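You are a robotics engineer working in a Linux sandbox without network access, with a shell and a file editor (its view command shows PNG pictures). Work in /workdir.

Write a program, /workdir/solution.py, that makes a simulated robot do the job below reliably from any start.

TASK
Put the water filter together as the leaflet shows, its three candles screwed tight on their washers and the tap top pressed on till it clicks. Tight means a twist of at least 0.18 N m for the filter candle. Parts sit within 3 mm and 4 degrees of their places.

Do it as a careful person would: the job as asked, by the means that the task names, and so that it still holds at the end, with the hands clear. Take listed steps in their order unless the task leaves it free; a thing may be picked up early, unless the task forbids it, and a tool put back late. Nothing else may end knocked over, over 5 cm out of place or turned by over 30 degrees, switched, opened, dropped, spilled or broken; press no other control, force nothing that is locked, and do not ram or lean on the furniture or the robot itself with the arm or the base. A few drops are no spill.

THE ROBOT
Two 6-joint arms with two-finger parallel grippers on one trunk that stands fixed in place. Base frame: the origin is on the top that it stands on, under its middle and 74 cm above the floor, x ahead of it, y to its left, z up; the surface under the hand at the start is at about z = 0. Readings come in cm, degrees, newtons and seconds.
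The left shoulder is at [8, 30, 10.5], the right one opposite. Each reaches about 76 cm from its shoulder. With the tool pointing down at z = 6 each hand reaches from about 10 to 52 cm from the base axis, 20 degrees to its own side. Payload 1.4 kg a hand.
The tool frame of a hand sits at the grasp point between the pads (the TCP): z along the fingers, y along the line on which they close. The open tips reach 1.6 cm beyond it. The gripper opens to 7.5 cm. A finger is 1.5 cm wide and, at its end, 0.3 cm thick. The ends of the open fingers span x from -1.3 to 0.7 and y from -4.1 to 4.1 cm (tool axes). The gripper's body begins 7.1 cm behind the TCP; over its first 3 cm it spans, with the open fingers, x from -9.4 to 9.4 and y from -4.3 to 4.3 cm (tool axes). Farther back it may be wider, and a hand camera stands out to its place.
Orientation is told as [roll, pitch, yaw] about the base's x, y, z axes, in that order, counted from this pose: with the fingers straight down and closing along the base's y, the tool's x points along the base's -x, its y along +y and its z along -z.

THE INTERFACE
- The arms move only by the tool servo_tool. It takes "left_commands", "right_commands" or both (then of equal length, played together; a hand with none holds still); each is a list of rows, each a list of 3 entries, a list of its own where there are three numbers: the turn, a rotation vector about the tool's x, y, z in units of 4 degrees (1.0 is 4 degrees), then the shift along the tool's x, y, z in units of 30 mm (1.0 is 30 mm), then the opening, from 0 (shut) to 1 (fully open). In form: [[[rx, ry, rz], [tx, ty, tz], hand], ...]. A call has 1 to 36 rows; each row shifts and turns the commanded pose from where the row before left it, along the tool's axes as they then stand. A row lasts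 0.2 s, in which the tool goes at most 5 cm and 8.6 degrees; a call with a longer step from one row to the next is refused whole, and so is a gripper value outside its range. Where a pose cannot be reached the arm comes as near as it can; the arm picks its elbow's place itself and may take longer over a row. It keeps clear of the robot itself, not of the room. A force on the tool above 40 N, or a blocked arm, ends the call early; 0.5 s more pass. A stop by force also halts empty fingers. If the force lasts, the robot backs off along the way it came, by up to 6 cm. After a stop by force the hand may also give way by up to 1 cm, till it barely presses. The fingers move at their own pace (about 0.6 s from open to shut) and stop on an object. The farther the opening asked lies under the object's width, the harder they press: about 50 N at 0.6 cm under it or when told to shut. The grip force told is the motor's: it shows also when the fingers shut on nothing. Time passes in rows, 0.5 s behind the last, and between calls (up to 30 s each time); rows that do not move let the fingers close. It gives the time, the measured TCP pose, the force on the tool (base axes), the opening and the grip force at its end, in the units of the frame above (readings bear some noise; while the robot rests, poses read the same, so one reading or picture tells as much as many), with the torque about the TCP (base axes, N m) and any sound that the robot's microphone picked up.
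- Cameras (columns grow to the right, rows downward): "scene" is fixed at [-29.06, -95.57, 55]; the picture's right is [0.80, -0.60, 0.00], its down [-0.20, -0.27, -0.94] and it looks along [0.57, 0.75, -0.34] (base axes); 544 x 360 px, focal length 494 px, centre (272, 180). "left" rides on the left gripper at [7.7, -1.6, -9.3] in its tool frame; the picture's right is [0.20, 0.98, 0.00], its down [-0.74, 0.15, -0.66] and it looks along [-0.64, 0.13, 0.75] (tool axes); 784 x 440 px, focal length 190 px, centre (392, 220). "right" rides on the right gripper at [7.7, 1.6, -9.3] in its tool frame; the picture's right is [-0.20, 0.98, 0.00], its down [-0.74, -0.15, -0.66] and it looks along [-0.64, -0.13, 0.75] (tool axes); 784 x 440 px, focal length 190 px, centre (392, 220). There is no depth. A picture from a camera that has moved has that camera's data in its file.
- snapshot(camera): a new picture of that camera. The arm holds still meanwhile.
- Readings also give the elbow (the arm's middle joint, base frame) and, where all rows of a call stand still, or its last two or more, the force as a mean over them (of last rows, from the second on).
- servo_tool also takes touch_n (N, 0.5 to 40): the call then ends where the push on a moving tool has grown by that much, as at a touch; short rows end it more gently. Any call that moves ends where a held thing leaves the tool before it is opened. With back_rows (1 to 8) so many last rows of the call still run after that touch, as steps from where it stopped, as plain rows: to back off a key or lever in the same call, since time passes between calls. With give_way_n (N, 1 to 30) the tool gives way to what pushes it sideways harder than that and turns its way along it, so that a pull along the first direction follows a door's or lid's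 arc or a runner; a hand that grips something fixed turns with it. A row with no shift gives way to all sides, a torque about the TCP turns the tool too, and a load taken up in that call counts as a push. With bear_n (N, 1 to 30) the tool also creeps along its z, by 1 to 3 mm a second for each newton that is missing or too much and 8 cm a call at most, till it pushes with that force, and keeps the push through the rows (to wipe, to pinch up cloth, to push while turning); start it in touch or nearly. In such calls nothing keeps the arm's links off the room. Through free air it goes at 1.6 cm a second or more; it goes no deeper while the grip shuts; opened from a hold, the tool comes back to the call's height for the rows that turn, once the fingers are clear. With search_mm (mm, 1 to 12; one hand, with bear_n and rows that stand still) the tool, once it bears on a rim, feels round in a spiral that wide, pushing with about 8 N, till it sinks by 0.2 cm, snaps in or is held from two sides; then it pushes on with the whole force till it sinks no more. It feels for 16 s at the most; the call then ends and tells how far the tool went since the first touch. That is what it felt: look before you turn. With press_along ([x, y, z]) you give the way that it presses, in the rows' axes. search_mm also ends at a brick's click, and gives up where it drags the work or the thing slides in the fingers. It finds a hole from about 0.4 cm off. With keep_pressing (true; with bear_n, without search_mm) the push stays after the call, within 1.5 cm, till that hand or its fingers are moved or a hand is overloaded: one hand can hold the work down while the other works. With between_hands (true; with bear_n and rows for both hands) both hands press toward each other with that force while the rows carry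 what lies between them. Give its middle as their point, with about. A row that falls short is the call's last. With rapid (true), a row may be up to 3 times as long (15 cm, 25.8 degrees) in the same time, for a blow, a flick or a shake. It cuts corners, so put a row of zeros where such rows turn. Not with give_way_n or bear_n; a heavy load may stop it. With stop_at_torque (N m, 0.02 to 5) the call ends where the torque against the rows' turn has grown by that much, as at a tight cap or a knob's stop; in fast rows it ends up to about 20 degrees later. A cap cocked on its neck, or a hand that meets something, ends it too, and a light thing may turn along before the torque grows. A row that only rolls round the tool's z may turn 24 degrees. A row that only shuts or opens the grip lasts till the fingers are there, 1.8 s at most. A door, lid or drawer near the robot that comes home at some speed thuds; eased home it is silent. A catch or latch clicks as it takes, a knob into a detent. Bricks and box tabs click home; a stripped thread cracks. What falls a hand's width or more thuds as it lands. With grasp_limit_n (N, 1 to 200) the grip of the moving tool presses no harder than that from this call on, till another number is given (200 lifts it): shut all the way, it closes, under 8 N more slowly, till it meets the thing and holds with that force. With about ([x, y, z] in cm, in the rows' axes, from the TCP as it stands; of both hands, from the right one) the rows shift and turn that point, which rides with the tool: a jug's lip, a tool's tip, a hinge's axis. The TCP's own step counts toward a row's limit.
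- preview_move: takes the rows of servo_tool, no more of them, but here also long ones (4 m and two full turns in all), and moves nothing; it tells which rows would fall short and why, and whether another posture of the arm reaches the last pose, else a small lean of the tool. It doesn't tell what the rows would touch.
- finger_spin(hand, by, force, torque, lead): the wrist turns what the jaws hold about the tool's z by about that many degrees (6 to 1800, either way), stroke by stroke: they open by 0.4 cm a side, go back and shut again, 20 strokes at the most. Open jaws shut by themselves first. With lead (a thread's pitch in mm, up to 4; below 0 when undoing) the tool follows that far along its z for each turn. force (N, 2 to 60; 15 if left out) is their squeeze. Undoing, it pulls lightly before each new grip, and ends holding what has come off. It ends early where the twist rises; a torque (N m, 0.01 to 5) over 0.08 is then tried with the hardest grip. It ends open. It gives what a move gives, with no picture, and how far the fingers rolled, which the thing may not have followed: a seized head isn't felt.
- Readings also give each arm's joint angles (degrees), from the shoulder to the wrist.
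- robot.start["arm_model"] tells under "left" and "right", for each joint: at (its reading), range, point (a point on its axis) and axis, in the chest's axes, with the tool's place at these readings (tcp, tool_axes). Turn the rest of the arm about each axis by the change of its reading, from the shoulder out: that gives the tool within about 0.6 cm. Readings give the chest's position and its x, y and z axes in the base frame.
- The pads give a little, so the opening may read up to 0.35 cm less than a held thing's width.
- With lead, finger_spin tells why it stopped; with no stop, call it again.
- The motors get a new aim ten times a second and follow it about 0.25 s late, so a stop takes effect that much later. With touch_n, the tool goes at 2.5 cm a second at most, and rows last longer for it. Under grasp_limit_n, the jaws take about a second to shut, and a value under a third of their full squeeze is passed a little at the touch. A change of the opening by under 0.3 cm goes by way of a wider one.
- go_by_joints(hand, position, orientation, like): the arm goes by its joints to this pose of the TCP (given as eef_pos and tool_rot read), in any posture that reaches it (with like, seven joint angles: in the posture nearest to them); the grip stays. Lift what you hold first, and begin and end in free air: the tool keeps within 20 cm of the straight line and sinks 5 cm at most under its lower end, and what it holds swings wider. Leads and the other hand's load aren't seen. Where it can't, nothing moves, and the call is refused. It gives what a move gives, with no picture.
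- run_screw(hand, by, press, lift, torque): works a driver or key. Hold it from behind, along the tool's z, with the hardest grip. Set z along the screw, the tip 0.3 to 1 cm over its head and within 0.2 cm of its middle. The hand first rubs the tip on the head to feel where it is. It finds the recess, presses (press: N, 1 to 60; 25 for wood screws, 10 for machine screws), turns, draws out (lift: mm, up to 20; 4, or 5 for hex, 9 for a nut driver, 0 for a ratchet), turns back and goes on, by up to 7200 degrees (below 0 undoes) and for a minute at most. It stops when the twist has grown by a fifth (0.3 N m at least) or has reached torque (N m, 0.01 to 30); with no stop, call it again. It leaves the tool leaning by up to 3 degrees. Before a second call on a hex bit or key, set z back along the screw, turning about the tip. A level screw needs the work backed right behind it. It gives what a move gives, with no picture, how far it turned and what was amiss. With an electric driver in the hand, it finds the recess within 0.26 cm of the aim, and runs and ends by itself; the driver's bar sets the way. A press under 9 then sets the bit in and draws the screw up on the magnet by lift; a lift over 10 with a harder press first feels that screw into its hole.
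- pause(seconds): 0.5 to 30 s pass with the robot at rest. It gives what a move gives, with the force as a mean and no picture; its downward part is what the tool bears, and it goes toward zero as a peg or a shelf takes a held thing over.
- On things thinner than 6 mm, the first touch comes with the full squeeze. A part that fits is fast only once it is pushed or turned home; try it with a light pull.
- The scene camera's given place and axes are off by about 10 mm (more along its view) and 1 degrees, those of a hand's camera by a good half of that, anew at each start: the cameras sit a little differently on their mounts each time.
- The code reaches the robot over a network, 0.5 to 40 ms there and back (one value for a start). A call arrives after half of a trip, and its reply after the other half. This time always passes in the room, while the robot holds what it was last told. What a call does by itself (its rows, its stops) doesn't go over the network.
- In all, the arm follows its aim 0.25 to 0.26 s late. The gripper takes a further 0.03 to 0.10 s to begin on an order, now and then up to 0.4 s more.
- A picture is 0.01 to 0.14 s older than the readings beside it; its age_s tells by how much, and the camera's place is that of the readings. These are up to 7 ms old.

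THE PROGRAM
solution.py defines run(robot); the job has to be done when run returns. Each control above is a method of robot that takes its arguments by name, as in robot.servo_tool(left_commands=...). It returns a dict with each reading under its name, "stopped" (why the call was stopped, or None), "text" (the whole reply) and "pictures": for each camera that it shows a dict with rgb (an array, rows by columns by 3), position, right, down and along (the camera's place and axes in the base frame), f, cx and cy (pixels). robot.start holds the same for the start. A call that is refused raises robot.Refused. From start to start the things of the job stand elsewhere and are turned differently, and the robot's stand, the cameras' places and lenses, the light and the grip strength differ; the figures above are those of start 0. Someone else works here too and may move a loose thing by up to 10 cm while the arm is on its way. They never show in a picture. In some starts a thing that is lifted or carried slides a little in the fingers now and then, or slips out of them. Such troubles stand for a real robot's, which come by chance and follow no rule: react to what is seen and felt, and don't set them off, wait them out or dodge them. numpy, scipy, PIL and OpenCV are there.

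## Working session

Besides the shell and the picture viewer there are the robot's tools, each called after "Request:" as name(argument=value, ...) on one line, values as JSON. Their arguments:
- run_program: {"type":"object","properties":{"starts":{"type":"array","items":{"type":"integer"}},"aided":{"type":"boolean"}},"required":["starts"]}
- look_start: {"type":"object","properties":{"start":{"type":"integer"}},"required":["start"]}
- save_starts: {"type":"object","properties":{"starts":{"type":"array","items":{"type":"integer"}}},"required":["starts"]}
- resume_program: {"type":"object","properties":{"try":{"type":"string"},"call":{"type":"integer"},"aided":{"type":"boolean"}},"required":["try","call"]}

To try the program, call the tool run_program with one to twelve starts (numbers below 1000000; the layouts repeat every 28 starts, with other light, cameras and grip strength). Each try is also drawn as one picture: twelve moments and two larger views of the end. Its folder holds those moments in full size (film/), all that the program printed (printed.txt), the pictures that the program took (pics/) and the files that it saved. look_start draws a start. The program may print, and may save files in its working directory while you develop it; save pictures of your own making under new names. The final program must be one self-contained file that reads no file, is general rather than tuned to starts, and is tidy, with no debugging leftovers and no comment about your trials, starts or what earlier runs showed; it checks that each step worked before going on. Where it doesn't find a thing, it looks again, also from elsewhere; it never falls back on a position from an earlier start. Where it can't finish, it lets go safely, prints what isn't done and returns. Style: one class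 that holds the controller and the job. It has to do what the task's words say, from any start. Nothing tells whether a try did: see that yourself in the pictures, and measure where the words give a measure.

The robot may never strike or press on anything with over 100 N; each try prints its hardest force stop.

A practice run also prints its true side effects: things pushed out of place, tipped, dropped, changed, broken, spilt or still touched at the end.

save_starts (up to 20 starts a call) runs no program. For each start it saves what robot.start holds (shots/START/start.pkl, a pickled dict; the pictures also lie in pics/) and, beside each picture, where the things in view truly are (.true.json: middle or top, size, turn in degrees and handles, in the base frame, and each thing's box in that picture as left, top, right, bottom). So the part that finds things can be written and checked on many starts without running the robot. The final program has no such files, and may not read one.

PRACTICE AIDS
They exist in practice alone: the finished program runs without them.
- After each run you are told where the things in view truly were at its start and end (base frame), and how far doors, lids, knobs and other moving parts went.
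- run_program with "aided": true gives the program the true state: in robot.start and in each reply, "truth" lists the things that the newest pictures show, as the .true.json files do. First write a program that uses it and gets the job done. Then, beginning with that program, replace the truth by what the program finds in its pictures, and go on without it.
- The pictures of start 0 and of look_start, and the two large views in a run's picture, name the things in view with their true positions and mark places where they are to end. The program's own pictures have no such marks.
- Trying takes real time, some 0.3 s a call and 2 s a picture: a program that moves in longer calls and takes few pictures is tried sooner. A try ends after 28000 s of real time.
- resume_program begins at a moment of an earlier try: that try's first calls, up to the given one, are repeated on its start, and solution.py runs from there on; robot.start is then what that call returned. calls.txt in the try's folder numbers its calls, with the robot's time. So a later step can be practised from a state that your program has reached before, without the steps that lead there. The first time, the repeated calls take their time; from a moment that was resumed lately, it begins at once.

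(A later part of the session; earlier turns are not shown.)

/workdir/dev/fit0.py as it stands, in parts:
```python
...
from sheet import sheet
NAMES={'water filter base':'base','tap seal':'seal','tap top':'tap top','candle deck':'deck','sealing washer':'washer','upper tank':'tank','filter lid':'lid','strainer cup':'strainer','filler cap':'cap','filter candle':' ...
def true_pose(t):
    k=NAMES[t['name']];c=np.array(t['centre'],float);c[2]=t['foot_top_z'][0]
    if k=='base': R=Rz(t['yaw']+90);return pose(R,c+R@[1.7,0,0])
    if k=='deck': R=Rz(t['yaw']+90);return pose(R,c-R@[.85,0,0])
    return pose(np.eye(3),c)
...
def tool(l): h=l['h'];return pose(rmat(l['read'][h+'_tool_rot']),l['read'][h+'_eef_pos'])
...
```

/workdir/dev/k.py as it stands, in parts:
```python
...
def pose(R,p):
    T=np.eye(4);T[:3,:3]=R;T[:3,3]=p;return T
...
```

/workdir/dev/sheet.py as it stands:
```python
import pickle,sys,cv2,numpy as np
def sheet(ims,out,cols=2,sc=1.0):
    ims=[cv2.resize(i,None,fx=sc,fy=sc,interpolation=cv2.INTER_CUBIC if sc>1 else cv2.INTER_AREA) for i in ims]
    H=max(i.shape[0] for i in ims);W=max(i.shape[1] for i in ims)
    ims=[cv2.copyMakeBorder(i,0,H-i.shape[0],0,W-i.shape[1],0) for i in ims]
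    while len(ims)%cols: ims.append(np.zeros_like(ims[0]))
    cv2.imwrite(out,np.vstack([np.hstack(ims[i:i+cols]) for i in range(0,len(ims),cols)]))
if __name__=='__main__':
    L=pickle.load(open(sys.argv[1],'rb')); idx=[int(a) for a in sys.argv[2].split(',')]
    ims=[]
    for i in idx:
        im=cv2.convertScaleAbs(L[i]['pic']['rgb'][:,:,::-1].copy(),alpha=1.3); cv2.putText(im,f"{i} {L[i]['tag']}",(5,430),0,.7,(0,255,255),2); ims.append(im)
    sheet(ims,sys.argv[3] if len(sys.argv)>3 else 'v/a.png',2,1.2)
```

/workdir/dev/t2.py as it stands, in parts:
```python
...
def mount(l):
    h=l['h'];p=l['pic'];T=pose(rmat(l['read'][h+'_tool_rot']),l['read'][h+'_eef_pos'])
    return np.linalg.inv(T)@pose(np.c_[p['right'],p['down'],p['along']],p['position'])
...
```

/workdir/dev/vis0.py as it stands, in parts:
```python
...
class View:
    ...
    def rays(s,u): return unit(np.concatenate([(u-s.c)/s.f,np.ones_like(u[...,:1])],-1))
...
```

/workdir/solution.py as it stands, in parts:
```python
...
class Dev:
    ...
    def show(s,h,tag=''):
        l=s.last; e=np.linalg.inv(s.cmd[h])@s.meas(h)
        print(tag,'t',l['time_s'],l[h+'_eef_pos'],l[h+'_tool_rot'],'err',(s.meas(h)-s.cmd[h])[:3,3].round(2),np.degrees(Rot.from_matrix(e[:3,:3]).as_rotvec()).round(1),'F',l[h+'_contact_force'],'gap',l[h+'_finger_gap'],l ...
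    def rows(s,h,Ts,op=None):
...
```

```bash
cd /workdir
cat > src/a_geometry.py <<'E'
"""Puts a candle water filter together with two arms, in the order of its leaflet.

The hand cameras match the outlines of the parts. One Kalman filter turns these
matches into the poses of the parts and the errors of the arms and cameras.
Lengths are in cm, poses are 4 x 4 matrices, angles are in degrees unless they
belong to a small motion (a shift and a rotation vector in radians).
"""
from types import SimpleNamespace as Record

import cv2
import numpy as np
from numpy.linalg import inv, norm, solve
from scipy.sparse.csgraph import dijkstra
from scipy.spatial.transform import Rotation

DEG = np.pi / 180


# ---------------------------------------------------------------- geometry

def turn(axis, degrees):
    """Pose(s) turned about x, y or z (axis 0, 1 or 2)."""
    a, i, j = np.radians(degrees), (axis + 1) % 3, (axis + 2) % 3
    T = np.zeros(np.shape(a) + (4, 4)) + np.eye(4)
    T[..., i, i] = T[..., j, j] = np.cos(a)
    T[..., j, i], T[..., i, j] = np.sin(a), -np.sin(a)
    return T


def shift(x, y, z):
    T = np.zeros(np.broadcast(x, y, z).shape + (4, 4)) + np.eye(4)
    T[..., 0, 3], T[..., 1, 3], T[..., 2, 3] = x, y, z
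    return T


def as_pose(motion):
    T = shift(*motion[:3])
    T[:3, :3] = Rotation.from_rotvec(motion[3:]).as_matrix()
    return T


def as_motion(T):
    return np.r_[T[:3, 3], Rotation.from_matrix(T[:3, :3]).as_rotvec()]


def adjoint(T):
    """Maps a small motion in the frame T to one in the frame that T is given in."""
    R = T[:3, :3]
    return np.block([[R, np.cross(T[:3, 3], R.T).T], [np.zeros((3, 3)), R]])


def apply(T, points):
    return np.asarray(points) @ T[..., :3, :3].swapaxes(-1, -2) + (T[:3, 3] if T.ndim == 2 else T[..., None, :3, 3])


def unit(v):
    return v / np.maximum(norm(v, axis=-1, keepdims=True), 1e-9)


def heading(v):
    return np.degrees(np.arctan2(v[..., 1], v[..., 0]))


def lean(T):
    """Angle between a frame's z and the vertical."""
    return np.degrees(np.arccos(np.clip(abs(T[..., 2, 2]), 0, 1)))


def grid(*axes):
    return np.stack(np.meshgrid(*axes, indexing="ij"), -1).reshape(-1, len(axes))


def spread(shifts, degrees):
    """Covariance of a small motion with these deviations."""
    return np.diag(np.r_[np.ones(3) * shifts, np.ones(3) * degrees * DEG] ** 2)


# ---------------------------------------------------------------- the robot

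SIDES = {"left": 1, "right": -1}
LINKS = [((0, 0, 0), 2), ((2, 0, 0), 1), ((0, 0, 26.4), 1), ((-6, 0, 24.5), 1), ((0, 0, 7.4), 0), ((0, 0, 0), 2)]
WRIST_TO_TOOL = shift(4.4, 0, 16.63)
JOINT_MIDDLE = np.array([0, 15, 88.5, 0, 0, 0])
JOINT_RANGE = np.array([148, 103, 86.5, 88, 88, 118])
DOWN = np.diag([-1.0, 1, -1, 1])
FULL_GAP = 7.5


def shoulder(hand):
    return shift(6, 30 * SIDES[hand], 10.5)


def tool_pose(yaw, tilt):
    """Fingers closing level, heading for yaw and tilted that way from straight down."""
    return turn(2, yaw) @ turn(1, -np.asarray(tilt)) @ DOWN


def link_frames(hand, q):
    """Frames of the six joints and of the tool."""
    T, frames = shoulder(hand), []
    for i, (offset, axis) in enumerate(LINKS):
        T = T @ shift(*offset) @ turn(axis, q[..., i])
        frames.append(T)
    return frames + [T @ WRIST_TO_TOOL]


def joint_angles(hand, T):
    """Elbow-up joint angles for tool pose(s); out of reach, the elbow leaves its range."""
    W = inv(shoulder(hand)) @ T @ inv(WRIST_TO_TOOL)
    swing = heading(W[..., :2, 3])
    W = turn(2, -swing) @ W
    pitch = np.arctan2(W[..., 0, 2], W[..., 2, 2]) % (2 * np.pi)
    r, z = W[..., 0, 3] - 2 - 7.4 * np.sin(pitch), W[..., 2, 3] - 7.4 * np.cos(pitch)
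    upper, fore = 26.4, np.hypot(6, 24.5)
    cosine = (r * r + z * z - upper ** 2 - fore ** 2) / (2 * upper * fore)
    bend = np.arccos(np.clip(cosine, -1, 1))
    raised = np.arctan2(r, z) - np.arctan2(fore * np.sin(bend), upper + fore * np.cos(bend))
    elbow = np.where(cosine > 0.985, -cosine, bend + np.arctan2(6, 24.5))
    return np.degrees(np.stack([swing * DEG, raised, elbow, pitch - raised - elbow,
                                -np.arcsin(W[..., 1, 2]), np.arctan2(W[..., 1, 0], W[..., 1, 1])], -1))


def joint_margin(q):
    return (JOINT_RANGE - abs(q - JOINT_MIDDLE)).min(-1)


def joint_twists(frames):
    """Small motion of the world frame for each degree that a joint turns."""
    axes = np.stack([T[..., :3, axis] for T, (_, axis) in zip(frames, LINKS)], -2)
    points = np.stack([T[..., :3, 3] for T in frames[:6]], -2)
    return np.concatenate([np.cross(points, axes), axes], -1) * DEG


def joint_error_terms(hand, q, slack):
    """What a joint's error depends on: offset, two terms of its angle, load, backlash, drift."""
    frames = link_frames(hand, q)
    twists = joint_twists(frames)
    mass_centre = apply(frames[6], [(-4, 0, -13)])
    load = (twists[..., :3] + np.cross(twists[..., 3:], mass_centre))[..., 2] / (15 * DEG)
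    a, one = (q - [0, 0, 95, 55, 0, 0]) * DEG, np.ones_like(q)
    return np.stack([one, np.sin(a), np.cos(a) - 1, load, one * slack, one], -2)


JOINT_DRIFT = np.array([0.07, 0.07, 0.08, 0.12, 0.12, 0.15])
JOINT_ERRORS = np.array([[1.5, 1.5, 1.5, 2, 2, 2], [1.0] * 6, [1.0] * 6, [0.3, 0.3, 0.4, 0.7, 0.7, 0.7],
                         [0.08] * 6, JOINT_DRIFT])


def finger_pieces(gap):
    """Corners of the convex pieces that make up the two fingers, in the tool frame."""
    def section(z, thick):
        inner, back = 0.04 * (1.6 - z) - 0.05, -0.51 - 0.886 * (1.6 - z)
        return [(0.7, inner, z), (0.7, thick, z), (back, inner, z), (back, min(thick, 0.26 + 0.1 * (1.6 - z)), z)]
    tip, knee, root = section(1.6, 0.25), section(-0.7, 0.56), section(-4.9, 2.23)
    return np.array([(np.array(piece) + [0, gap / 2, 0]) * [1, side, 1]
                     for side in (-1, 1) for piece in (tip + knee, knee + root)])


def beads(start, end, count):
    """Spheres (x, y, z, radius) along a line."""
    return np.linspace(start, end, count)


def hand_spheres(hand, gap):
    """Spheres that fill the fingers, the gripper's body and the camera, in the tool frame."""
    finger = np.vstack([beads((0.55, 0.12, 1.45, 0.16), (0.4, 0.33, -0.7, 0.3), 5),
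                        beads((0.1, 0.7, -1.8, 0.6), (-0.4, 1.3, -5.2, 1.1), 4),
                        beads((-0.4, 0.12, 1.45, 0.16), (-5.1, 0.5, -4.0, 0.4), 8),
                        beads((-6.0, 0.8, -5.0, 0.8), (-8.6, 0.8, -6.2, 0.9), 3),
                        beads((-1.2, 0.5, -1.5, 0.5), (-3.2, 1.1, -5.2, 1.1), 3)]) + [0, gap / 2, 0, 0]
    body = np.c_[grid([-7.7, -4.4, -1], [-2.9, 0, 2.9], [-8.3]), np.full(9, 2.0)]
    y = -1.6 * SIDES[hand]
    return np.vstack([finger, finger * [1, -1, 1, 1], body, beads((2, y, -10.5, 0.7), (6.5, y, -10.4, 0.7), 4),
                      [(8.4, y, -10.2, 1.8)], beads((-4.4, 0, -12, 3.3), (-4.4, 0, -17, 3.6), 2)])


# Spheres that fill the arm's links, by the number of the joint that carries them.
LINK_SPHERES = {0: np.array([(0, 0, -6, 6), (1, 0, 0, 5.5)]),
                1: beads((0, 0, 5, 4.5), (0, 0, 26.4, 4.8), 6),
                2: np.vstack([[(-4, 0, 2, 4.5)], beads((-6, 0, 6, 3.2), (-6, 0, 24.5, 3.8), 6)]),
                3: np.array([(-4, 0, 2.5, 3.2), (-7.5, 0, 7.4, 3.5), (-4, 0, 7.4, 3.5)])}
# The room's fixed neighbour of the arms: the camera pole between them.
POLE_SPHERES = beads((0, 0, 2, 4), (-6, 0, 50, 3), 12)
E
cat > src/b_parts.py <<'E'


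# ---------------------------------------------------------------- the parts

WOOD, WALL, WHITE, BLUE, RED, BLACK, GREY, CREAM, SHADE, CLEAR = range(10)
COLOURS = np.array([(135, 105, 80), (125, 126, 118), (185, 183, 177), (50, 85, 150), (170, 40, 35),
                    (35, 35, 37), (85, 85, 88), (175, 165, 143), (100, 100, 98), (105, 145, 180)], float)


def lathe(profile, at=(0, 0, 0), axis=(0, 0, 1)):
    """Cone bands (origin, axis, r0, z0, r1, z1, colour) through points (r, z[, colour from here on])."""
    bands, colour = [], None
    for a, b in zip(profile, profile[1:]):
        colour = a[2] if len(a) > 2 else colour
        bands.append([*at, *axis, *a[:2], *b[:2], colour])
    return np.array(bands, float)


def three(radius):
    return [turn(2, a)[:3, 0] * radius for a in (0, 120, 240)]


TAP, PINS, STUDS = (-12.23, 0, 0), three(9.31), three(-4.2)
SHAPES = {
    "base": np.vstack([
        lathe([(0, 0, WHITE), (8.55, 0), (8.05, 4.95), (0, 4.95)]),
        lathe([(7.96, 4.95, CLEAR), (7.96, 15.93)]),
        lathe([(0, 4.13, WHITE), (.48, 4.13), (.66, 5.55), (.91, 5.55), (1.11, 5.85), (1.11, 6.77), (1.36, 6.77),
               (1.36, 7.07), (1.11, 7.07), (1.11, 7.97), (1.01, 8.07), (.73, 8.07, SHADE), (.68, 6.3), (0, 6.3)], TAP),
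        lathe([(1.26, 8, WHITE), (1.26, 8.3), (.64, 8.3), (.64, 11.1)], (0, 0, 6.1), (-1, 0, 0)),
        *[lathe([(.28, 15.94, BLUE), (.28, 17.1), (.1, 17.35), (0, 17.35)], p) for p in PINS],
        *[lathe([(0, 15.24, WALL), (1.1, 15.24), (1.1, 15.94), (0, 15.94)], p * .97) for p in PINS]]),
    "deck": np.vstack([
        lathe([(0, 0, WHITE), (7.6, 0), (7.6, .65), (8.39, .65), (8.39, 2.07), (8.14, 2.07), (8.14, 1.1),
               (.69, 1.1), (.69, 4.04), (.59, 4.14), (0, 4.14)]),
        *[lathe([(.81, 1.1, GREY), (.81, 2.58), (.59, 2.83), (0, 2.83)], p) for p in STUDS],
        *[lathe([(.4, .76, WHITE), (.85, .76), (.85, 1.14), (.4, 1.14), (.4, .76)], p) for p in PINS]]),
    "lid": lathe([(3.62, .6, BLUE), (7.5, .6), (7.5, 0), (7.6, 0), (7.6, .6), (8.16, .6), (8.16, .89), (4, 1.3),
                  (4, 2.57), (3.62, 2.57), (3.62, .6)]),
    "cap": lathe([(0, 0, BLUE), (2.8, 0), (2.8, .7), (4.09, .7), (4.09, .9), (1.06, 1.1), (1.06, 2.73),
                  (.91, 2.88), (0, 2.88)]),
    "candle": lathe([(0, 0, BLUE), (2.26, 0), (2.36, .1), (2.36, 1.17, CREAM), (2.29, 1.22), (2.29, 6.14),
                     (1.99, 6.75), (1.37, 6.75, BLUE), (1.37, 8.14), (1.17, 8.34), (0, 8.34)]),
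    "strainer": lathe([(0, 0, WHITE), (3.3, 0), (3.3, 1.73), (3.99, 1.73), (3.99, 2.72), (3.15, 2.72),
                       (3.15, .46, GREY), (0, .46)]),
    "tap top": lathe([(0, 0, BLUE), (1.44, 0), (1.49, .05), (1.49, 2.46), (1.34, 2.61), (.75, 2.61), (.75, 3),
                      (.6, 3.15), (0, 3.15)]),
    "washer": lathe([(.89, 0, BLACK), (1.8, 0), (1.8, .7), (.89, .7), (.89, 0)]),
    "seal": lathe([(0, 0, RED), (.49, 0), (.64, .15), (.64, 2.41), (.54, 2.51), (0, 2.51)]),
    "tank": lathe([(7.89, 0, CLEAR), (7.89, 11.14)]),
}
COUNTS = {kind: 3 if kind in ("washer", "candle") else 1 for kind in SHAPES}
# The angle after which a part looks the same again, for those that are not simply round.
PERIODS = {"base": 360, "deck": 120}
# A part shows from above as a ring: colour, height, inner and outer radius.
MARKS = {"base": ("pale", 4.95, 0, 8), "deck": ("white", 1.6, 0, 8.4), "lid": ("blue", 1.1, 3.6, 8.2),
         "cap": ("blue", 1, 0, 4.1), "candle": ("blue", 7.6, 0, 1.5), "strainer": ("white", 2.2, 2.5, 4),
         "tap top": ("blue", 1.5, 0, 1.7), "washer": ("black", .4, .8, 1.8), "seal": ("red", 1.25, 0, .8),
         "tank": ("tinted", 5.6, 0, 8)}
# What the hand must keep clear of, as upright rings: x, y, inner and outer radius, bottom, top.
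SOLIDS = {kind: np.array(rings, float) for kind, rings in {
    "base": [(0, 0, -9, 8.5, 0, 5), (0, 0, 7.8, 8.1, 5, 16), (-12.23, 0, -9, 1.3, 4.1, 8.1),
             (-9.5, 0, -9, 1.3, 4.9, 7.3), *[(x, y, -9, 1, 15.2, 17.5) for x, y, _ in PINS]],
    "deck": [(0, 0, -9, 8.4, 0, 1.1), (0, 0, 8.1, 8.4, 1.1, 2.1), (0, 0, -9, .7, 1.1, 4.2),
             *[(x, y, -9, .8, 1.1, 2.85) for x, y, _ in STUDS], *[(x, y, -9, .9, .7, 1.2) for x, y, _ in PINS]],
    "lid": [(0, 0, 3.6, 8.2, 0, 1.2), (0, 0, 3.6, 4, 1.2, 2.7)],
    "cap": [(0, 0, -9, 4.1, 0, 1.1), (0, 0, -9, 1.1, 1.1, 3)],
    "candle": [(0, 0, -9, 2.35, 0, 6.75), (0, 0, -9, 1.4, 6.75, 8.4)],
    "strainer": [(0, 0, -9, 3.3, 0, .5), (0, 0, 3.1, 4, .5, 2.8)],
    "tap top": [(0, 0, -9, 1.5, 0, 3.2)],
    "washer": [(0, 0, -9, 1.8, 0, .8)],
    "seal": [(0, 0, -9, .65, 0, 2.5)],
    "tank": [(0, 0, 7.75, 8, 0, 11.2)],
}.items()}
E
cat > src/c_vision.py <<'E'


# ---------------------------------------------------------------- pictures of the parts

def tone(rgb):
    """Brightness and two hues on a log scale, so that the light cancels out of their differences."""
    log = np.log(rgb + 12.0)
    return np.stack([log.mean(-1) * 0.45, log[..., 2] - log[..., 0], (log[..., 0] - log[..., 1]) * 0.6], -1)


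def project(view, points):
    return points[..., :2] / np.maximum(points[..., 2:], 1e-3) * view.focal + view.centre


def rays_through(view, camera, pixels):
    return unit(np.c_[(pixels - view.centre) / view.focal, np.ones(len(pixels))]) @ camera[:3, :3].T


def sample(image, pixels, border=cv2.BORDER_REPLICATE):
    pixels = np.clip(pixels, -9, 9999).astype("f4")
    return cv2.remap(image, pixels[..., 0], pixels[..., 1], cv2.INTER_LINEAR, borderMode=border)


def unhidden(view, pixels):
    """Which pixels lie in the picture and off the robot."""
    return sample(view.free, pixels[None], cv2.BORDER_CONSTANT)[0] > 0.5


def band_normals(bands):
    along = unit(bands[:, 8:10] - bands[:, 6:8])
    return along[:, 1], -along[:, 0]


def band_hits(bands, eye, rays):
    """Both distances at which each ray meets each band, or infinity."""
    o = eye - bands[:, :3]
    oz, dz = (o * bands[:, 3:6]).sum(1), rays @ bands[:, 3:6].T
    A, B, C = 1 - dz * dz, rays @ o.T - dz * oz, (o * o).sum(1) - oz * oz
    nr, nz = band_normals(bands)
    e, g = nr * bands[:, 6] + nz * (bands[:, 7] - oz), nz * dz
    square = nr * nr * (B * B - A * C) + A * e * e + 2 * B * e * g + C * g * g
    root = abs(nr) * np.sqrt(np.maximum(square, 0))
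    t = (np.array([-root, root]) - (nr * nr * B + e * g)) / (nr * nr * A - g * g + 1e-15)
    dr, dh = np.sqrt(np.maximum(A * t * t + 2 * B * t + C, 0)) - bands[:, 6], oz + t * dz - bands[:, 7]
    along, length = dh * nr - dr * nz, norm(bands[:, 8:10] - bands[:, 6:8], axis=1)
    hit = (square >= 0) & (t > 0) & (along >= 0) & (along <= length) & (abs(dr * nr + dh * nz) < 1e-3)
    return np.where(hit, t, np.inf)


def bounding_ball(kind):
    rings = SOLIDS[kind]
    half = rings[:, 5].max() / 2
    return np.array([0, 0, half]), np.hypot((norm(rings[:, :2], axis=1) + rings[:, 3]).max(), half) + 0.1


def render(scene, eye, rays):
    """Colour and depth along the rays, and for each the scene's nearest entry (-1: none)."""
    depth = -eye[2] / np.minimum(rays[:, 2], -1e-3)
    paint = np.where((rays[:, 2] < -0.1) & (eye[0] + depth * rays[:, 0] < 76), WOOD, WALL)
    owner, panes = np.full(len(rays), -1), []
    for number, (kind, T) in enumerate(scene):
        centre, radius = bounding_ball(kind)
        way = apply(T, centre) - eye
        i = np.flatnonzero((way @ way - np.maximum(rays @ way, 0) ** 2) < radius ** 2)
        if not len(i):
            continue
        bands = SHAPES[kind]
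        t, clear = band_hits(bands, apply(inv(T), eye), rays[i] @ T[:3, :3]), bands[:, 10] == CLEAR
        if clear.any():
            panes.append((number, i, t[:, :, clear]))
        t = np.where(clear, np.inf, t.min(0))
        nearer = t.min(1) < depth[i]
        i, t = i[nearer], t[nearer]
        depth[i], paint[i], owner[i] = t.min(1), bands[t.argmin(1), 10], number
    layers = np.zeros(len(rays))
    for number, i, t in panes:
        crossed = (t < depth[i, None]).sum((0, 2))
        layers[i] += crossed
        owner[i[(crossed > 0) & (owner[i] < 0)]] = number
    through = 0.72 ** layers[:, None]
    return through * COLOURS[paint] + (1 - through) * COLOURS[CLEAR], depth, owner


def outline(bands, eye):
    """Points and tangents of the rims and sides that may show as edges from the eye."""
    nr, nz = band_normals(bands)
    joined = np.r_[False, abs(bands[:-1, [0, 1, 2, 8, 9]] - bands[1:, [0, 1, 2, 6, 7]]).sum(1) < 1e-9, False]
    points, tangents = [], []
    for i, band in enumerate(bands):
        origin, axis, (r0, z0, r1, z1) = band[:3], band[3:6], band[6:10]
        ez = (eye - origin) @ axis
        u = eye - origin - ez * axis
        er = norm(u) + 1e-9
        u = u / er
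        v = axis[[1, 2, 0]] * u[[2, 0, 1]] - axis[[2, 0, 1]] * u[[1, 2, 0]]
        step, length = 0.02 * np.hypot(er, ez - z0), np.hypot(r1 - r0, z1 - z0)
        cosine = (nr[i] * r0 - nz[i] * (ez - z0)) / (nr[i] * er + 1e-12)
        if length > 0.4 and abs(cosine) < 1:
            count = int(min(max(length / step, 2), 14))
            s = (np.arange(count)[:, None] + 0.5) / count
            for side in (-1, 1):
                w = cosine * u + side * np.sqrt(1 - cosine ** 2) * v
                points.append(origin + w * (r0 + s * (r1 - r0)) + axis * (z0 + s * (z1 - z0)))
                tangents.append(np.tile((w * (r1 - r0) + axis * (z1 - z0)) / length, (count, 1)))
        for r, z, shared in [(r0, z0, joined[i])] + [(r1, z1, False)] * (not joined[i + 1]):
            if r < 0.05:
                continue
            count = int(min(max(6.3 * r / step, 12), 64))
            a = (np.arange(count)[:, None] + 0.5) * 2 * np.pi / count
            if shared:
                this, last = (nr[k] * (er * np.cos(a[:, 0]) - r) + nz[k] * (ez - z) > 0 for k in (i, i - 1))
                a = a[(this != last) | (this & (bands[i - 1, 10] != band[10]))]
            points.append(origin + axis * z + r * (np.cos(a) * u + np.sin(a) * v))
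            tangents.append(np.cos(a) * v - np.sin(a) * u)
    return np.vstack(points), np.vstack(tangents)


def expected_edges(view, camera, kind, T, others):
    """The part's visible edge points, with their normals and the jumps of tone across them."""
    eye, M = camera[:3, 3], inv(camera) @ T
    points, tangents = outline(SHAPES[kind], apply(inv(T), eye))
    seen = apply(M, points)
    keep = (seen[:, 2] > 2) & unhidden(view, project(view, seen))
    if keep.sum() < 8:
        return None
    points, seen, pixels = points[keep], seen[keep], project(view, seen[keep])
    normals = unit(project(view, seen + 0.01 * tangents[keep] @ M[:3, :3].T) - pixels) @ [[0, 1], [-1, 0]]
    probes = pixels[:, None] + np.array([-1.5, -0.02, 0.02, 1.5])[:, None] * normals[:, None]
    colour, depth, _ = render([(kind, T)] + others, eye, rays_through(view, camera, probes.reshape(-1, 2)))
    steps = np.diff(tone(colour).reshape(-1, 4, 3), axis=1)
    before, size, after = norm(steps, axis=2).T
    keep = (size > 0.09) & (before + after < 0.4 * size)
    keep &= depth.reshape(-1, 4)[:, 1:3].max(1) > norm(seen, axis=1) - 0.1
    return Record(points=points[keep], normals=normals[keep], jumps=steps[keep, 1]) if keep.sum() >= 8 else None


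def pixel_motions(view, M, points):
    """Pixels of points in the frame M, and how they move with a small motion of that frame."""
    seen = apply(M, points)
    slopes = (M[:2, :3] - (seen[:, :2] / seen[:, 2:])[:, :, None] * M[2, :3]) * view.focal / seen[:, 2, None, None]
    return project(view, seen), np.concatenate([slopes, np.cross(points[:, None], slopes)], -1)


def edge_strength(view, pixels, normals, jumps, half=1.2):
    """How much of each expected jump the picture shows at each of that edge's trial pixels."""
    step = sample(view.tone, pixels + half * normals[:, None]) - sample(view.tone, pixels - half * normals[:, None])
    size = norm(jumps, axis=1)[:, None]
    along = (step @ jumps[:, :, None])[..., 0] / size
    return (along - 0.35 * np.sqrt(np.maximum(np.einsum("ijk,ijk->ij", step, step) - along ** 2, 0))) / size


def edge_offsets(view, pixels, edges, reach):
    """How far along its normal each edge really lies, and whether it was found."""
    trials, normals = np.arange(-reach, reach + 0.1, 0.5), edges.normals[:, None]
    strength = edge_strength(view, pixels[:, None] + trials[:, None] * normals, edges.normals, edges.jumps)
    best = (strength * (1 - 0.4 * (trials / reach) ** 2)).argmax(1)
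    found = (strength[np.arange(len(best)), best] > 0.2) & (best > 0) & (best < len(trials) - 1)
    offsets, window = trials[best], np.arange(-2, 2.1, 0.5)
    for _ in range(2):
        line = sample(view.rgb, pixels[:, None] + (offsets[:, None] + window)[..., None] * normals)
        rise = (line[:, -2:] - line[:, :2]).sum(1)
        weights = np.maximum((np.diff(line, axis=1) * rise[:, None]).sum(-1), 0) ** 2 + 1e-6
        offsets = offsets + np.clip(weights @ (window[1:] - 0.25) / weights.sum(1), -0.7, 0.7)
    return offsets, found


def coarse_motion(view, M, edges, prior):
    """The small motion, out of those that the prior allows, that best lays the edges on the picture."""
    few = np.linspace(0, len(edges.points) - 1, min(len(edges.points), 64)).astype(int)
    pixels, motions = pixel_motions(view, M, edges.points[few])
    normals, root = edges.normals[few], np.linalg.cholesky(prior + 1e-12 * np.eye(6))
    _, sizes, ways = np.linalg.svd((normals[:, None] @ motions)[:, 0] @ root / np.sqrt(len(few)), full_matrices=False)
    step = 1.0
    while np.prod(2 * (3 * sizes // step) + 1) > 5000:
        step *= 1.15
    trials = grid(*[np.arange(-(3 * s // step), 3 * s // step + 1) * step / max(s, 1e-6) for s in sizes])
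    trials = trials[norm(trials, axis=1) < 3.5]
    moves = trials @ ways @ root.T
    strength = edge_strength(view, pixels[:, None] + (motions @ moves.T).swapaxes(1, 2), normals,
                             edges.jumps[few], 1.2 * step)
    return moves[(np.clip(strength, -0.1, 0.5).mean(0) - 0.004 * (trials ** 2).sum(1)).argmax()], step


def fit_edges(view, M, edges_at, prior):
    """Fits a model, expected at the pose M in the camera, to the picture.

    Gives its small motion, the information that the picture holds on that (matrix and
    vector), the number of edge points and the share of them that agree.
    """
    edges = edges_at(np.eye(4))
    if edges is None:
        return None
    motion, step = coarse_motion(view, M, edges, prior)
    for reach in (1.5 + 1.5 * round(step), 3, 2):
        if reach > 2 and motion.any():
            edges = edges_at(as_pose(motion))
            if edges is None:
                return None
        pixels, motions = pixel_motions(view, M @ as_pose(motion), edges.points)
        rows = (edges.normals[:, None] @ motions)[:, 0]
        offsets, found = edge_offsets(view, pixels, edges, reach)
        wanted = offsets + rows @ motion
        for _ in range(4):
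            weights = found / (1 + ((wanted - rows @ motion) * 3 / reach) ** 2) / 0.6 ** 2
            matrix, vector = rows.T @ (rows * weights[:, None]), rows.T @ (weights * wanted)
            motion = prior @ solve(np.eye(6) + matrix @ prior, vector)
    agree = found & (abs(wanted - rows @ motion) < 0.9)
    return Record(motion=motion, matrix=matrix, vector=vector, count=len(rows), share=agree.mean())


def finger_edges(view, mount, gap):
    """The dark outline of the fingers, for the camera at this mount."""
    pieces = finger_pieces(gap)
    corners = project(view, apply(inv(mount), pieces)).astype("f4")
    hulls = [cv2.convexHull(c, returnPoints=False)[:, 0] for c in corners]
    points, normals = [], []
    for piece, corner, hull in zip(pieces, corners, hulls):
        for a, b in zip(hull, np.roll(hull, -1)):
            normal = unit((corner[b] - corner[a])[::-1] * [1, -1])
            normal *= np.sign(normal @ (corner[a] - corner.mean(0)))
            count = int(norm(corner[b] - corner[a]) / 3) + 1
            for point in piece[a] + (np.arange(count)[:, None] + 0.5) / count * (piece[b] - piece[a]):
                outside = project(view, apply(inv(mount), point)) + normal
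                if point[2] > -4.3 and outside[1] < view.centre[1] + 56 and all(
                        cv2.pointPolygonTest(c[h], tuple(outside), False) < 0 for c, h in zip(corners, hulls)):
                    points.append(point)
                    normals.append(normal)
    if len(points) < 8:
        return None
    return Record(points=np.array(points), normals=np.array(normals), jumps=np.tile([0.4, 0, 0], (len(points), 1)))
E
cat > dev/col.py <<'E'
import pickle,json,sys
exec(''.join(open(f'/workdir/src/{f}.py').read() for f in ('a_geometry','b_parts','c_vision')))
np.set_printoptions(linewidth=200,suppress=True,precision=2)
for s in range(28):
    d=pickle.load(open(f'shots/{s}/start.pkl','rb'));out=[]
    for h in ('left','right'):
        t=tone(cv2.GaussianBlur(d['pictures'][h]['rgb'].astype('f4'),(0,0),1.5))
        w=(t[...,1]<-.25)&(t[...,1]>-.8)&(t[...,2]>.05)&(t[...,2]<.3)
        out+= [np.median(t[w],0),np.percentile(t[w][:,0],[3,97]),np.median(t[350:380,330:450].reshape(-1,3),0)]
    print(s,*out)
print(tone(COLOURS))
E
python3 dev/col.py
```

```text
0 [ 2.02 -0.33  0.09] [1.78 2.12] [ 1.77  0.13 -0.03] [ 2.05 -0.39  0.1 ] [1.79 2.12] [ 1.62  0.09 -0.02]
1 [ 2.03 -0.36  0.1 ] [1.85 2.13] [ 1.72  0.21 -0.05] [ 2.11 -0.4   0.12] [1.84 2.24] [ 1.69 -0.05  0.03]
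2 [ 2.01 -0.38  0.09] [1.85 2.22] [ 1.67  0.13 -0.05] [ 2.06 -0.44  0.11] [1.76 2.16] [ 1.73 -0.03  0.01]
3 [ 1.97 -0.39  0.09] [1.83 2.2 ] [ 1.69  0.15 -0.05] [ 2.05 -0.42  0.11] [1.59 2.14] [ 1.6  -0.03  0.01]
4 [ 2.01 -0.34  0.09] [1.76 2.08] [ 1.62  0.19 -0.05] [ 2.12 -0.44  0.11] [1.79 2.23] [ 1.66  0.01 -0.01]
5 [ 2.   -0.36  0.08] [1.77 2.12] [ 1.73  0.2  -0.06] [ 2.04 -0.4   0.09] [1.82 2.12] [ 1.68  0.09 -0.04]
6 [ 2.   -0.35  0.09] [1.76 2.11] [ 1.73  0.13 -0.03] [ 2.04 -0.42  0.11] [1.79 2.11] [1.6  0.01 0.  ]
7 [ 1.95 -0.35  0.08] [1.68 2.08] [ 1.63  0.19 -0.05] [ 2.   -0.38  0.09] [1.76 2.09] [ 1.66  0.04 -0.01]
8 [ 2.01 -0.33  0.09] [1.76 2.13] [ 1.64  0.1  -0.03] [ 2.08 -0.36  0.1 ] [1.86 2.16] [ 1.69  0.08 -0.02]
9 [ 2.03 -0.35  0.09] [1.75 2.18] [ 1.57  0.1  -0.03] [ 2.11 -0.36  0.09] [1.87 2.22] [ 1.73  0.08 -0.01]
10 [ 2.   -0.34  0.09] [1.68 2.14] [ 1.54  0.12 -0.03] [ 2.11 -0.42  0.11] [1.87 2.18] [ 1.75 -0.01  0.01]
11 [ 2.01 -0.35  0.08] [1.71 2.14] [ 1.72  0.06 -0.03] [ 2.03 -0.4   0.09] [1.82 2.11] [ 1.66  0.03 -0.02]
12 [ 1.99 -0.38  0.1 ] [1.75 2.14] [ 1.61  0.12 -0.04] [ 1.99 -0.41  0.1 ] [1.75 2.06] [ 1.6   0.03 -0.01]
13 [ 1.93 -0.36  0.09] [1.79 2.14] [ 1.63  0.16 -0.04] [ 2.12 -0.42  0.1 ] [1.77 2.21] [ 1.71 -0.03  0.01]
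14 [ 1.92 -0.36  0.09] [1.73 2.08] [ 1.68  0.11 -0.03] [ 2.07 -0.34  0.09] [1.82 2.2 ] [ 1.66  0.04 -0.01]
15 [ 1.98 -0.36  0.08] [1.75 2.11] [ 1.7   0.17 -0.05] [ 2.06 -0.4   0.1 ] [1.81 2.13] [ 1.73 -0.02  0.  ]
16 [ 2.04 -0.35  0.09] [1.8  2.13] [ 1.86  0.21 -0.08] [ 2.08 -0.44  0.11] [1.82 2.17] [ 1.61 -0.1   0.03]
17 [ 2.09 -0.27  0.06] [1.79 2.13] [ 1.74  0.24 -0.08] [ 2.08 -0.36  0.1 ] [1.84 2.19] [ 1.61 -0.02  0.01]
18 [ 2.02 -0.39  0.1 ] [1.74 2.09] [ 1.54  0.14 -0.04] [ 2.06 -0.42  0.11] [1.75 2.17] [ 1.66  0.01 -0.  ]
19 [ 2.03 -0.38  0.1 ] [1.85 2.17] [ 1.61  0.07 -0.02] [ 2.08 -0.4   0.11] [1.8 2.2] [ 1.64 -0.01  0.02]
20 [ 1.97 -0.32  0.06] [1.8  2.07] [ 1.67  0.21 -0.08] [ 2.07 -0.39  0.1 ] [1.86 2.18] [ 1.71  0.03 -0.  ]
21 [ 1.89 -0.39  0.09] [1.73 2.09] [ 1.69  0.15 -0.04] [ 2.11 -0.41  0.11] [1.84 2.24] [ 1.71  0.03 -0.01]
22 [ 2.01 -0.35  0.1 ] [1.75 2.11] [ 1.75  0.15 -0.04] [ 2.03 -0.34  0.08] [1.81 2.15] [ 1.69  0.04 -0.01]
23 [ 1.92 -0.35  0.08] [1.78 2.13] [ 1.77  0.07 -0.03] [ 2.07 -0.43  0.12] [1.76 2.17] [ 1.71 -0.02  0.02]
24 [ 1.97 -0.38  0.09] [1.7  2.08] [ 1.67  0.12 -0.03] [ 1.96 -0.48  0.14] [1.64 2.08] [ 1.6  -0.04  0.03]
25 [ 1.98 -0.34  0.08] [1.77 2.12] [ 1.6   0.11 -0.03] [ 2.02 -0.46  0.13] [1.75 2.13] [ 1.7  -0.04  0.03]
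26 [ 1.92 -0.34  0.09] [1.77 2.13] [ 1.68  0.14 -0.04] [ 2.09 -0.41  0.11] [1.79 2.24] [ 1.66 -0.03  0.02]
27 [ 2.06 -0.37  0.09] [1.84 2.19] [ 1.79  0.12 -0.03] [ 2.04 -0.39  0.1 ] [1.81 2.12] [1.71 0.02 0.  ]
[[ 2.14 -0.47  0.14]
 [ 2.21 -0.05 -0.  ]
 [ 2.37 -0.04  0.01]
 [ 2.07  0.96 -0.27]
 [ 1.95 -1.35  0.75]
 [ 1.74  0.04  0.  ]
 [ 2.06  0.03  0.  ]
 [ 2.32 -0.19  0.03]
 [ 2.12 -0.02  0.  ]
 [ 2.26  0.5  -0.18]]
```

```bash
cd /workdir; cat > src/d_class.py <<'E'


# ---------------------------------------------------------------- the job

class Setback(Exception):
    """A step did not work out."""


ARM_ERRORS = 48
STATE_SIZE = 2 * (ARM_ERRORS + 6) + 6 * sum(COUNTS.values())
TABLE = grid(np.arange(-10, 85.0), np.arange(-75, 100.0)).reshape(95, 175, 2)


class FilterAssembly:
    """Estimates the scene, moves the arms and does the steps of the leaflet."""

    def __init__(self, robot):
        self.robot, self.reply = robot, robot.start
        self.covariance = np.zeros((STATE_SIZE, STATE_SIZE))
        self.arms, self.parts, self.sightings = {}, [], []
        for number, hand in enumerate(SIDES):
            at, picture = number * (ARM_ERRORS + 6), robot.start["pictures"][hand]
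            read = self.read_pose(hand)
            lens = shift(*picture["position"])
            lens[:3, :3] = Rotation.from_matrix(np.c_[picture["right"], picture["down"], picture["along"]]).as_matrix()
            camera = Record(parent=hand, pose=inv(read) @ lens, at=at + ARM_ERRORS)
            self.arms[hand] = Record(at=at, errors=np.zeros(ARM_ERRORS), camera=camera, aim=read, trim=np.zeros(3),
                                     q=joint_angles(hand, read), slack=np.zeros(6), gap=FULL_GAP, held=None)
            self.covariance[at:at + 36, at:at + 36] = np.diag(JOINT_ERRORS.ravel() ** 2)
            for block, prior in ((36, spread(0.4, 0.8)), (42, spread(0.3, 1.5)), (ARM_ERRORS, spread(0.45, 0.4))):
                self.loosen(Record(at=at + block), prior)
        self.walls, self.clutter = np.array([75.0, 45.0]), None

    # ------------------------------------------------------------ the estimate

    def read_pose(self, hand):
        roll, pitch, yaw = self.reply[hand + "_tool_rot"]
        return shift(*self.reply[hand + "_eef_pos"]) @ turn(2, yaw) @ turn(1, pitch) @ turn(0, roll) @ DOWN

    def true_frames(self, hand, q, slack=0):
        """Where the joints and the tool really are when the joints read q."""
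        errors = self.arms[hand].errors
        foot = shoulder(hand) @ as_pose(errors[36:42]) @ inv(shoulder(hand))
        frames = link_frames(hand, q + (joint_error_terms(hand, q, slack) * errors[:36].reshape(6, 6)).sum(-2))
        frames[6] = frames[6] @ as_pose(errors[42:])
        return [foot @ T for T in frames]

    def joints_for(self, hand, T):
        """The joint readings at which the tool really is at T."""
        read = T
        for _ in range(2):
            q = joint_angles(hand, read)
            read = link_frames(hand, q)[6] @ inv(self.true_frames(hand, q)[6]) @ T
        return joint_angles(hand, read)

    def locate(self, node):
        """Pose of a hand, camera or part (None: the room), and its small motion by the state's errors."""
        if node is None:
            return np.eye(4), np.zeros((6, STATE_SIZE))
        if not isinstance(node, str):
            T, J = self.locate(node.parent)
            T = T @ node.pose
            J[:, node.at:node.at + 6] += adjoint(T)
            return T, J
        arm, J = self.arms[node], np.zeros((6, STATE_SIZE))
        frames = self.true_frames(node, arm.q, arm.slack)
        by_joints = joint_twists(frames).T[:, None] * joint_error_terms(node, arm.q, arm.slack)
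        J[:, arm.at:arm.at + ARM_ERRORS] = np.c_[by_joints.reshape(6, 36), adjoint(shoulder(node)), adjoint(frames[6])]
        return frames[6], J

    def pose(self, node):
        return self.locate(node)[0]

    def relative(self, node, origin):
        """Like locate, but seen from another node, with the small motion in the node's own frame."""
        (T, J), (T0, J0) = self.locate(node), self.locate(origin)
        return inv(T0) @ T, adjoint(inv(T)) @ (J - J0)

    def learn(self, J, matrix, vector):
        """Kalman update with information on the small motion J @ errors."""
        PJ = self.covariance @ J.T
        gain = PJ @ inv(np.eye(len(J)) + matrix @ J @ PJ)
        step = gain @ vector
        self.covariance -= gain @ matrix @ PJ.T
        self.covariance = (self.covariance + self.covariance.T) / 2
        for arm in self.arms.values():
            arm.errors += step[arm.at:arm.at + ARM_ERRORS]
        for node in self.parts + [arm.camera for arm in self.arms.values()]:
            node.pose = node.pose @ as_pose(step[node.at:node.at + 6])

    def loosen(self, node, covariance):
        self.covariance[node.at:node.at + 6, node.at:node.at + 6] += covariance

    def put(self, part, parent, pose, covariance):
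        """Forgets what was known of a part's pose and starts from this one."""
        part.parent, part.pose, part.missed = parent, pose, 0
        self.covariance[part.at:part.at + 6], self.covariance[:, part.at:part.at + 6] = 0, 0
        self.loosen(part, covariance)

    def attach(self, part, parent):
        """From now on the part moves with this parent."""
        part.pose, J = self.relative(part, parent)
        A = np.eye(STATE_SIZE)
        A[part.at:part.at + 6] = J
        part.parent, self.covariance = parent, A @ self.covariance @ A.T

    def take_reading(self, reply, hand, path):
        """Follows an arm that was led along these joint angles and has come to rest."""
        self.reply, arm = reply, self.arms[hand]
        q = joint_angles(hand, self.read_pose(hand))
        if abs(q - arm.q).max() > 0.15 or len(path) > 2:
            for change in np.diff([arm.q, *path[:-2], q], axis=0):
                arm.slack = np.clip(arm.slack + change / 0.3, -1, 1)
            kept, drift = 0.9 * np.exp(-abs(q - arm.q).max() / 25), slice(arm.at + 30, arm.at + 36)
            arm.errors[30:36] *= kept
            self.covariance[drift] *= kept
            self.covariance[:, drift] *= kept
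            self.covariance[drift, drift] += (1 - kept ** 2) * np.diag(JOINT_DRIFT ** 2)
        arm.q = q

    def all_of(self, kind):
        return [part for part in self.parts if part.kind == kind]
E
cat > src/e_seeing.py <<'E'

    # ------------------------------------------------------------ seeing

    def make_view(self, hand, picture):
        rgb = picture["rgb"].astype("f4")
        view = Record(hand=hand, rgb=rgb, focal=picture["f"], centre=np.array([picture["cx"], picture["cy"]]) - 0.5,
                      tone=cv2.GaussianBlur(tone(rgb).astype("f4"), (0, 0), 0.6))
        self.mask_robot(view)
        return view

    def mask_robot(self, view):
        """Marks the pixels that neither this hand nor the arms can cover."""
        mount, mask = self.arms[view.hand].camera.pose, np.zeros(view.rgb.shape[:2], "u1")
        body = grid([-8, 1], [-4.5, 4.5], [-6.2, -12])
        roots = [np.vstack([piece, piece[4:] * [1, 1, 0] - [0, 0, 7]])
                 for piece in finger_pieces(self.reply[view.hand + "_finger_gap"])[1::2]]
        for piece in [body, *roots, *finger_pieces(self.reply[view.hand + "_finger_gap"])]:
            corners = project(view, apply(inv(mount), piece))
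            cv2.fillConvexPoly(mask, cv2.convexHull(corners.round().astype("i4")), 1)
        mask = cv2.dilate(mask, np.ones((5, 5), "u1"))
        spheres = np.vstack([POLE_SPHERES] + [self.arm_spheres(hand, arm.q, hand != view.hand)
                                              for hand, arm in self.arms.items()])
        rays = unit(np.c_[(grid(*map(np.arange, np.array(mask.shape[::-1]) // 4)) * 4 + 1.5 - view.centre) / view.focal,
                          np.ones(mask.size // 16)])
        centres = apply(inv(self.pose(self.arms[view.hand].camera)), spheres[:, :3])
        reach = (centres ** 2).sum(1) - (spheres[:, 3] + 0.8) ** 2
        covered = (rays @ centres[reach > 0].T > np.sqrt(reach[reach > 0])).any(1)
        mask |= covered.reshape(mask.shape[1] // 4, -1).T.repeat(4, 0).repeat(4, 1)
        view.free = cv2.erode(1 - mask, np.ones((3, 3), "u1"), borderValue=0).astype("f4")

    def scene(self, without=None):
        return [(part.kind, self.pose(part)) for part in self.parts if part is not without]

    def find_mount(self, view):
        """Finds where the camera sits on the hand, from the outline of the fingers."""
        camera, gap = self.arms[view.hand].camera, self.reply[view.hand + "_finger_gap"]
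        M, J = self.relative(view.hand, camera)
        fit = fit_edges(view, M, lambda D: finger_edges(view, inv(M @ D), gap), J @ self.covariance @ J.T)
        if fit and fit.share > 0.5:
            soften = inv(np.eye(6) + fit.matrix @ spread(0.02, 0.2))
            self.learn(J, soften @ fit.matrix, soften @ fit.vector)
            self.mask_robot(view)

    def fit_part(self, view, part):
        """Fits a part where the estimate expects it; None if too little of it is in view."""
        camera = self.arms[view.hand].camera
        (M, J), C, others = self.relative(part, camera), self.pose(camera), self.scene(part)
        centre, radius = bounding_ball(part.kind)
        way = apply(inv(M), np.zeros(3)) - centre
        if apply(M, centre)[2] < 0.2 * norm(way) - radius or norm(way) > 50 + 6 * radius:
            return None
        blur = (0.012 + 0.0008 * norm(way)) * (1.5 if part.kind == "tank" else 1)
        noise = spread(blur, blur / radius / DEG)
        noise[:3, :3] += np.outer(way, way) * (blur / SOLIDS[part.kind][0, 3]) ** 2
        noise = adjoint(shift(*centre)) @ noise @ adjoint(shift(*centre)).T
        prior = J @ self.covariance @ J.T + noise
        fit = fit_edges(view, M, lambda D: expected_edges(view, C, part.kind, C @ M @ D, others), prior)
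        if fit:
            soften = inv(np.eye(6) + fit.matrix @ noise)
            fit.J, fit.matrix, fit.vector = J, soften @ fit.matrix, soften @ fit.vector
            fit.pose, fit.surprise = C @ M @ as_pose(fit.motion), fit.motion @ solve(prior, fit.motion)
            fit.colours = self.colour_share(view, C, part.kind, fit.pose, others)
            fit.good = fit.share > 0.55 and fit.colours > 0.7 and fit.surprise < 30
        return fit

    def colour_share(self, view, camera, kind, T, others):
        """The share of a part's pixels that have the hue that they should."""
        centre, radius = bounding_ball(kind)
        around = grid(*[np.linspace(-radius, radius, 20)] * 2, [0])
        pixels = project(view, apply(inv(camera) @ T, centre) + around)
        pixels = pixels[unhidden(view, pixels)]
        if len(pixels):
            colour, _, owner = render([(kind, T)] + others, camera[:3, 3], rays_through(view, camera, pixels))
            if (owner == 0).any():
                off = sample(view.tone, pixels[None, owner == 0])[0] - tone(colour[owner == 0])
                off[:, 1] -= np.clip(off[:, 1], 0, 0.1)
                return (norm(off * [0.7, 1, 1], axis=1) < 0.25 + 0.3 * abs(tone(colour[owner == 0])[:, 1])).mean()
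        return 0.0

    def look(self, hand, picture=None, only=None):
        """Takes a picture and brings the parts in it up to date; view.fits tells how each fitted."""
        view = self.make_view(hand, picture or self.robot.snapshot(camera=hand)["pictures"][hand])
        if not self.arms[hand].held and len(self.sightings) < 12:
            self.find_mount(view)
        view.fits = {}
        for part in sorted(only or self.parts, key=lambda p: -SOLIDS[p.kind][0, 3] + 5 * (p.kind == "tank")):
            fit = view.fits[part.at] = self.fit_part(view, part)
            if fit and fit.good:
                self.learn(fit.J, fit.matrix, fit.vector)
                part.seen, part.missed = part.seen + 1, 0
            elif fit and fit.count > 20:
                part.missed += 1
        return view

    def colour_masks(self, view):
        """Pictures of where each colour shows, off the robot and the known parts."""
        bright, blue, red = np.moveaxis(view.tone, -1, 0)
        wood = (blue < -0.2) & (blue > -0.75) & (red > 0.045) & (red < 0.25)
        level = np.median(bright[wood]) if wood.any() else 2.0
        masks = {"wood": wood, "red": (red > 0.35) & (blue + 1.9 * red > -0.15), "blue": blue > 0.5,
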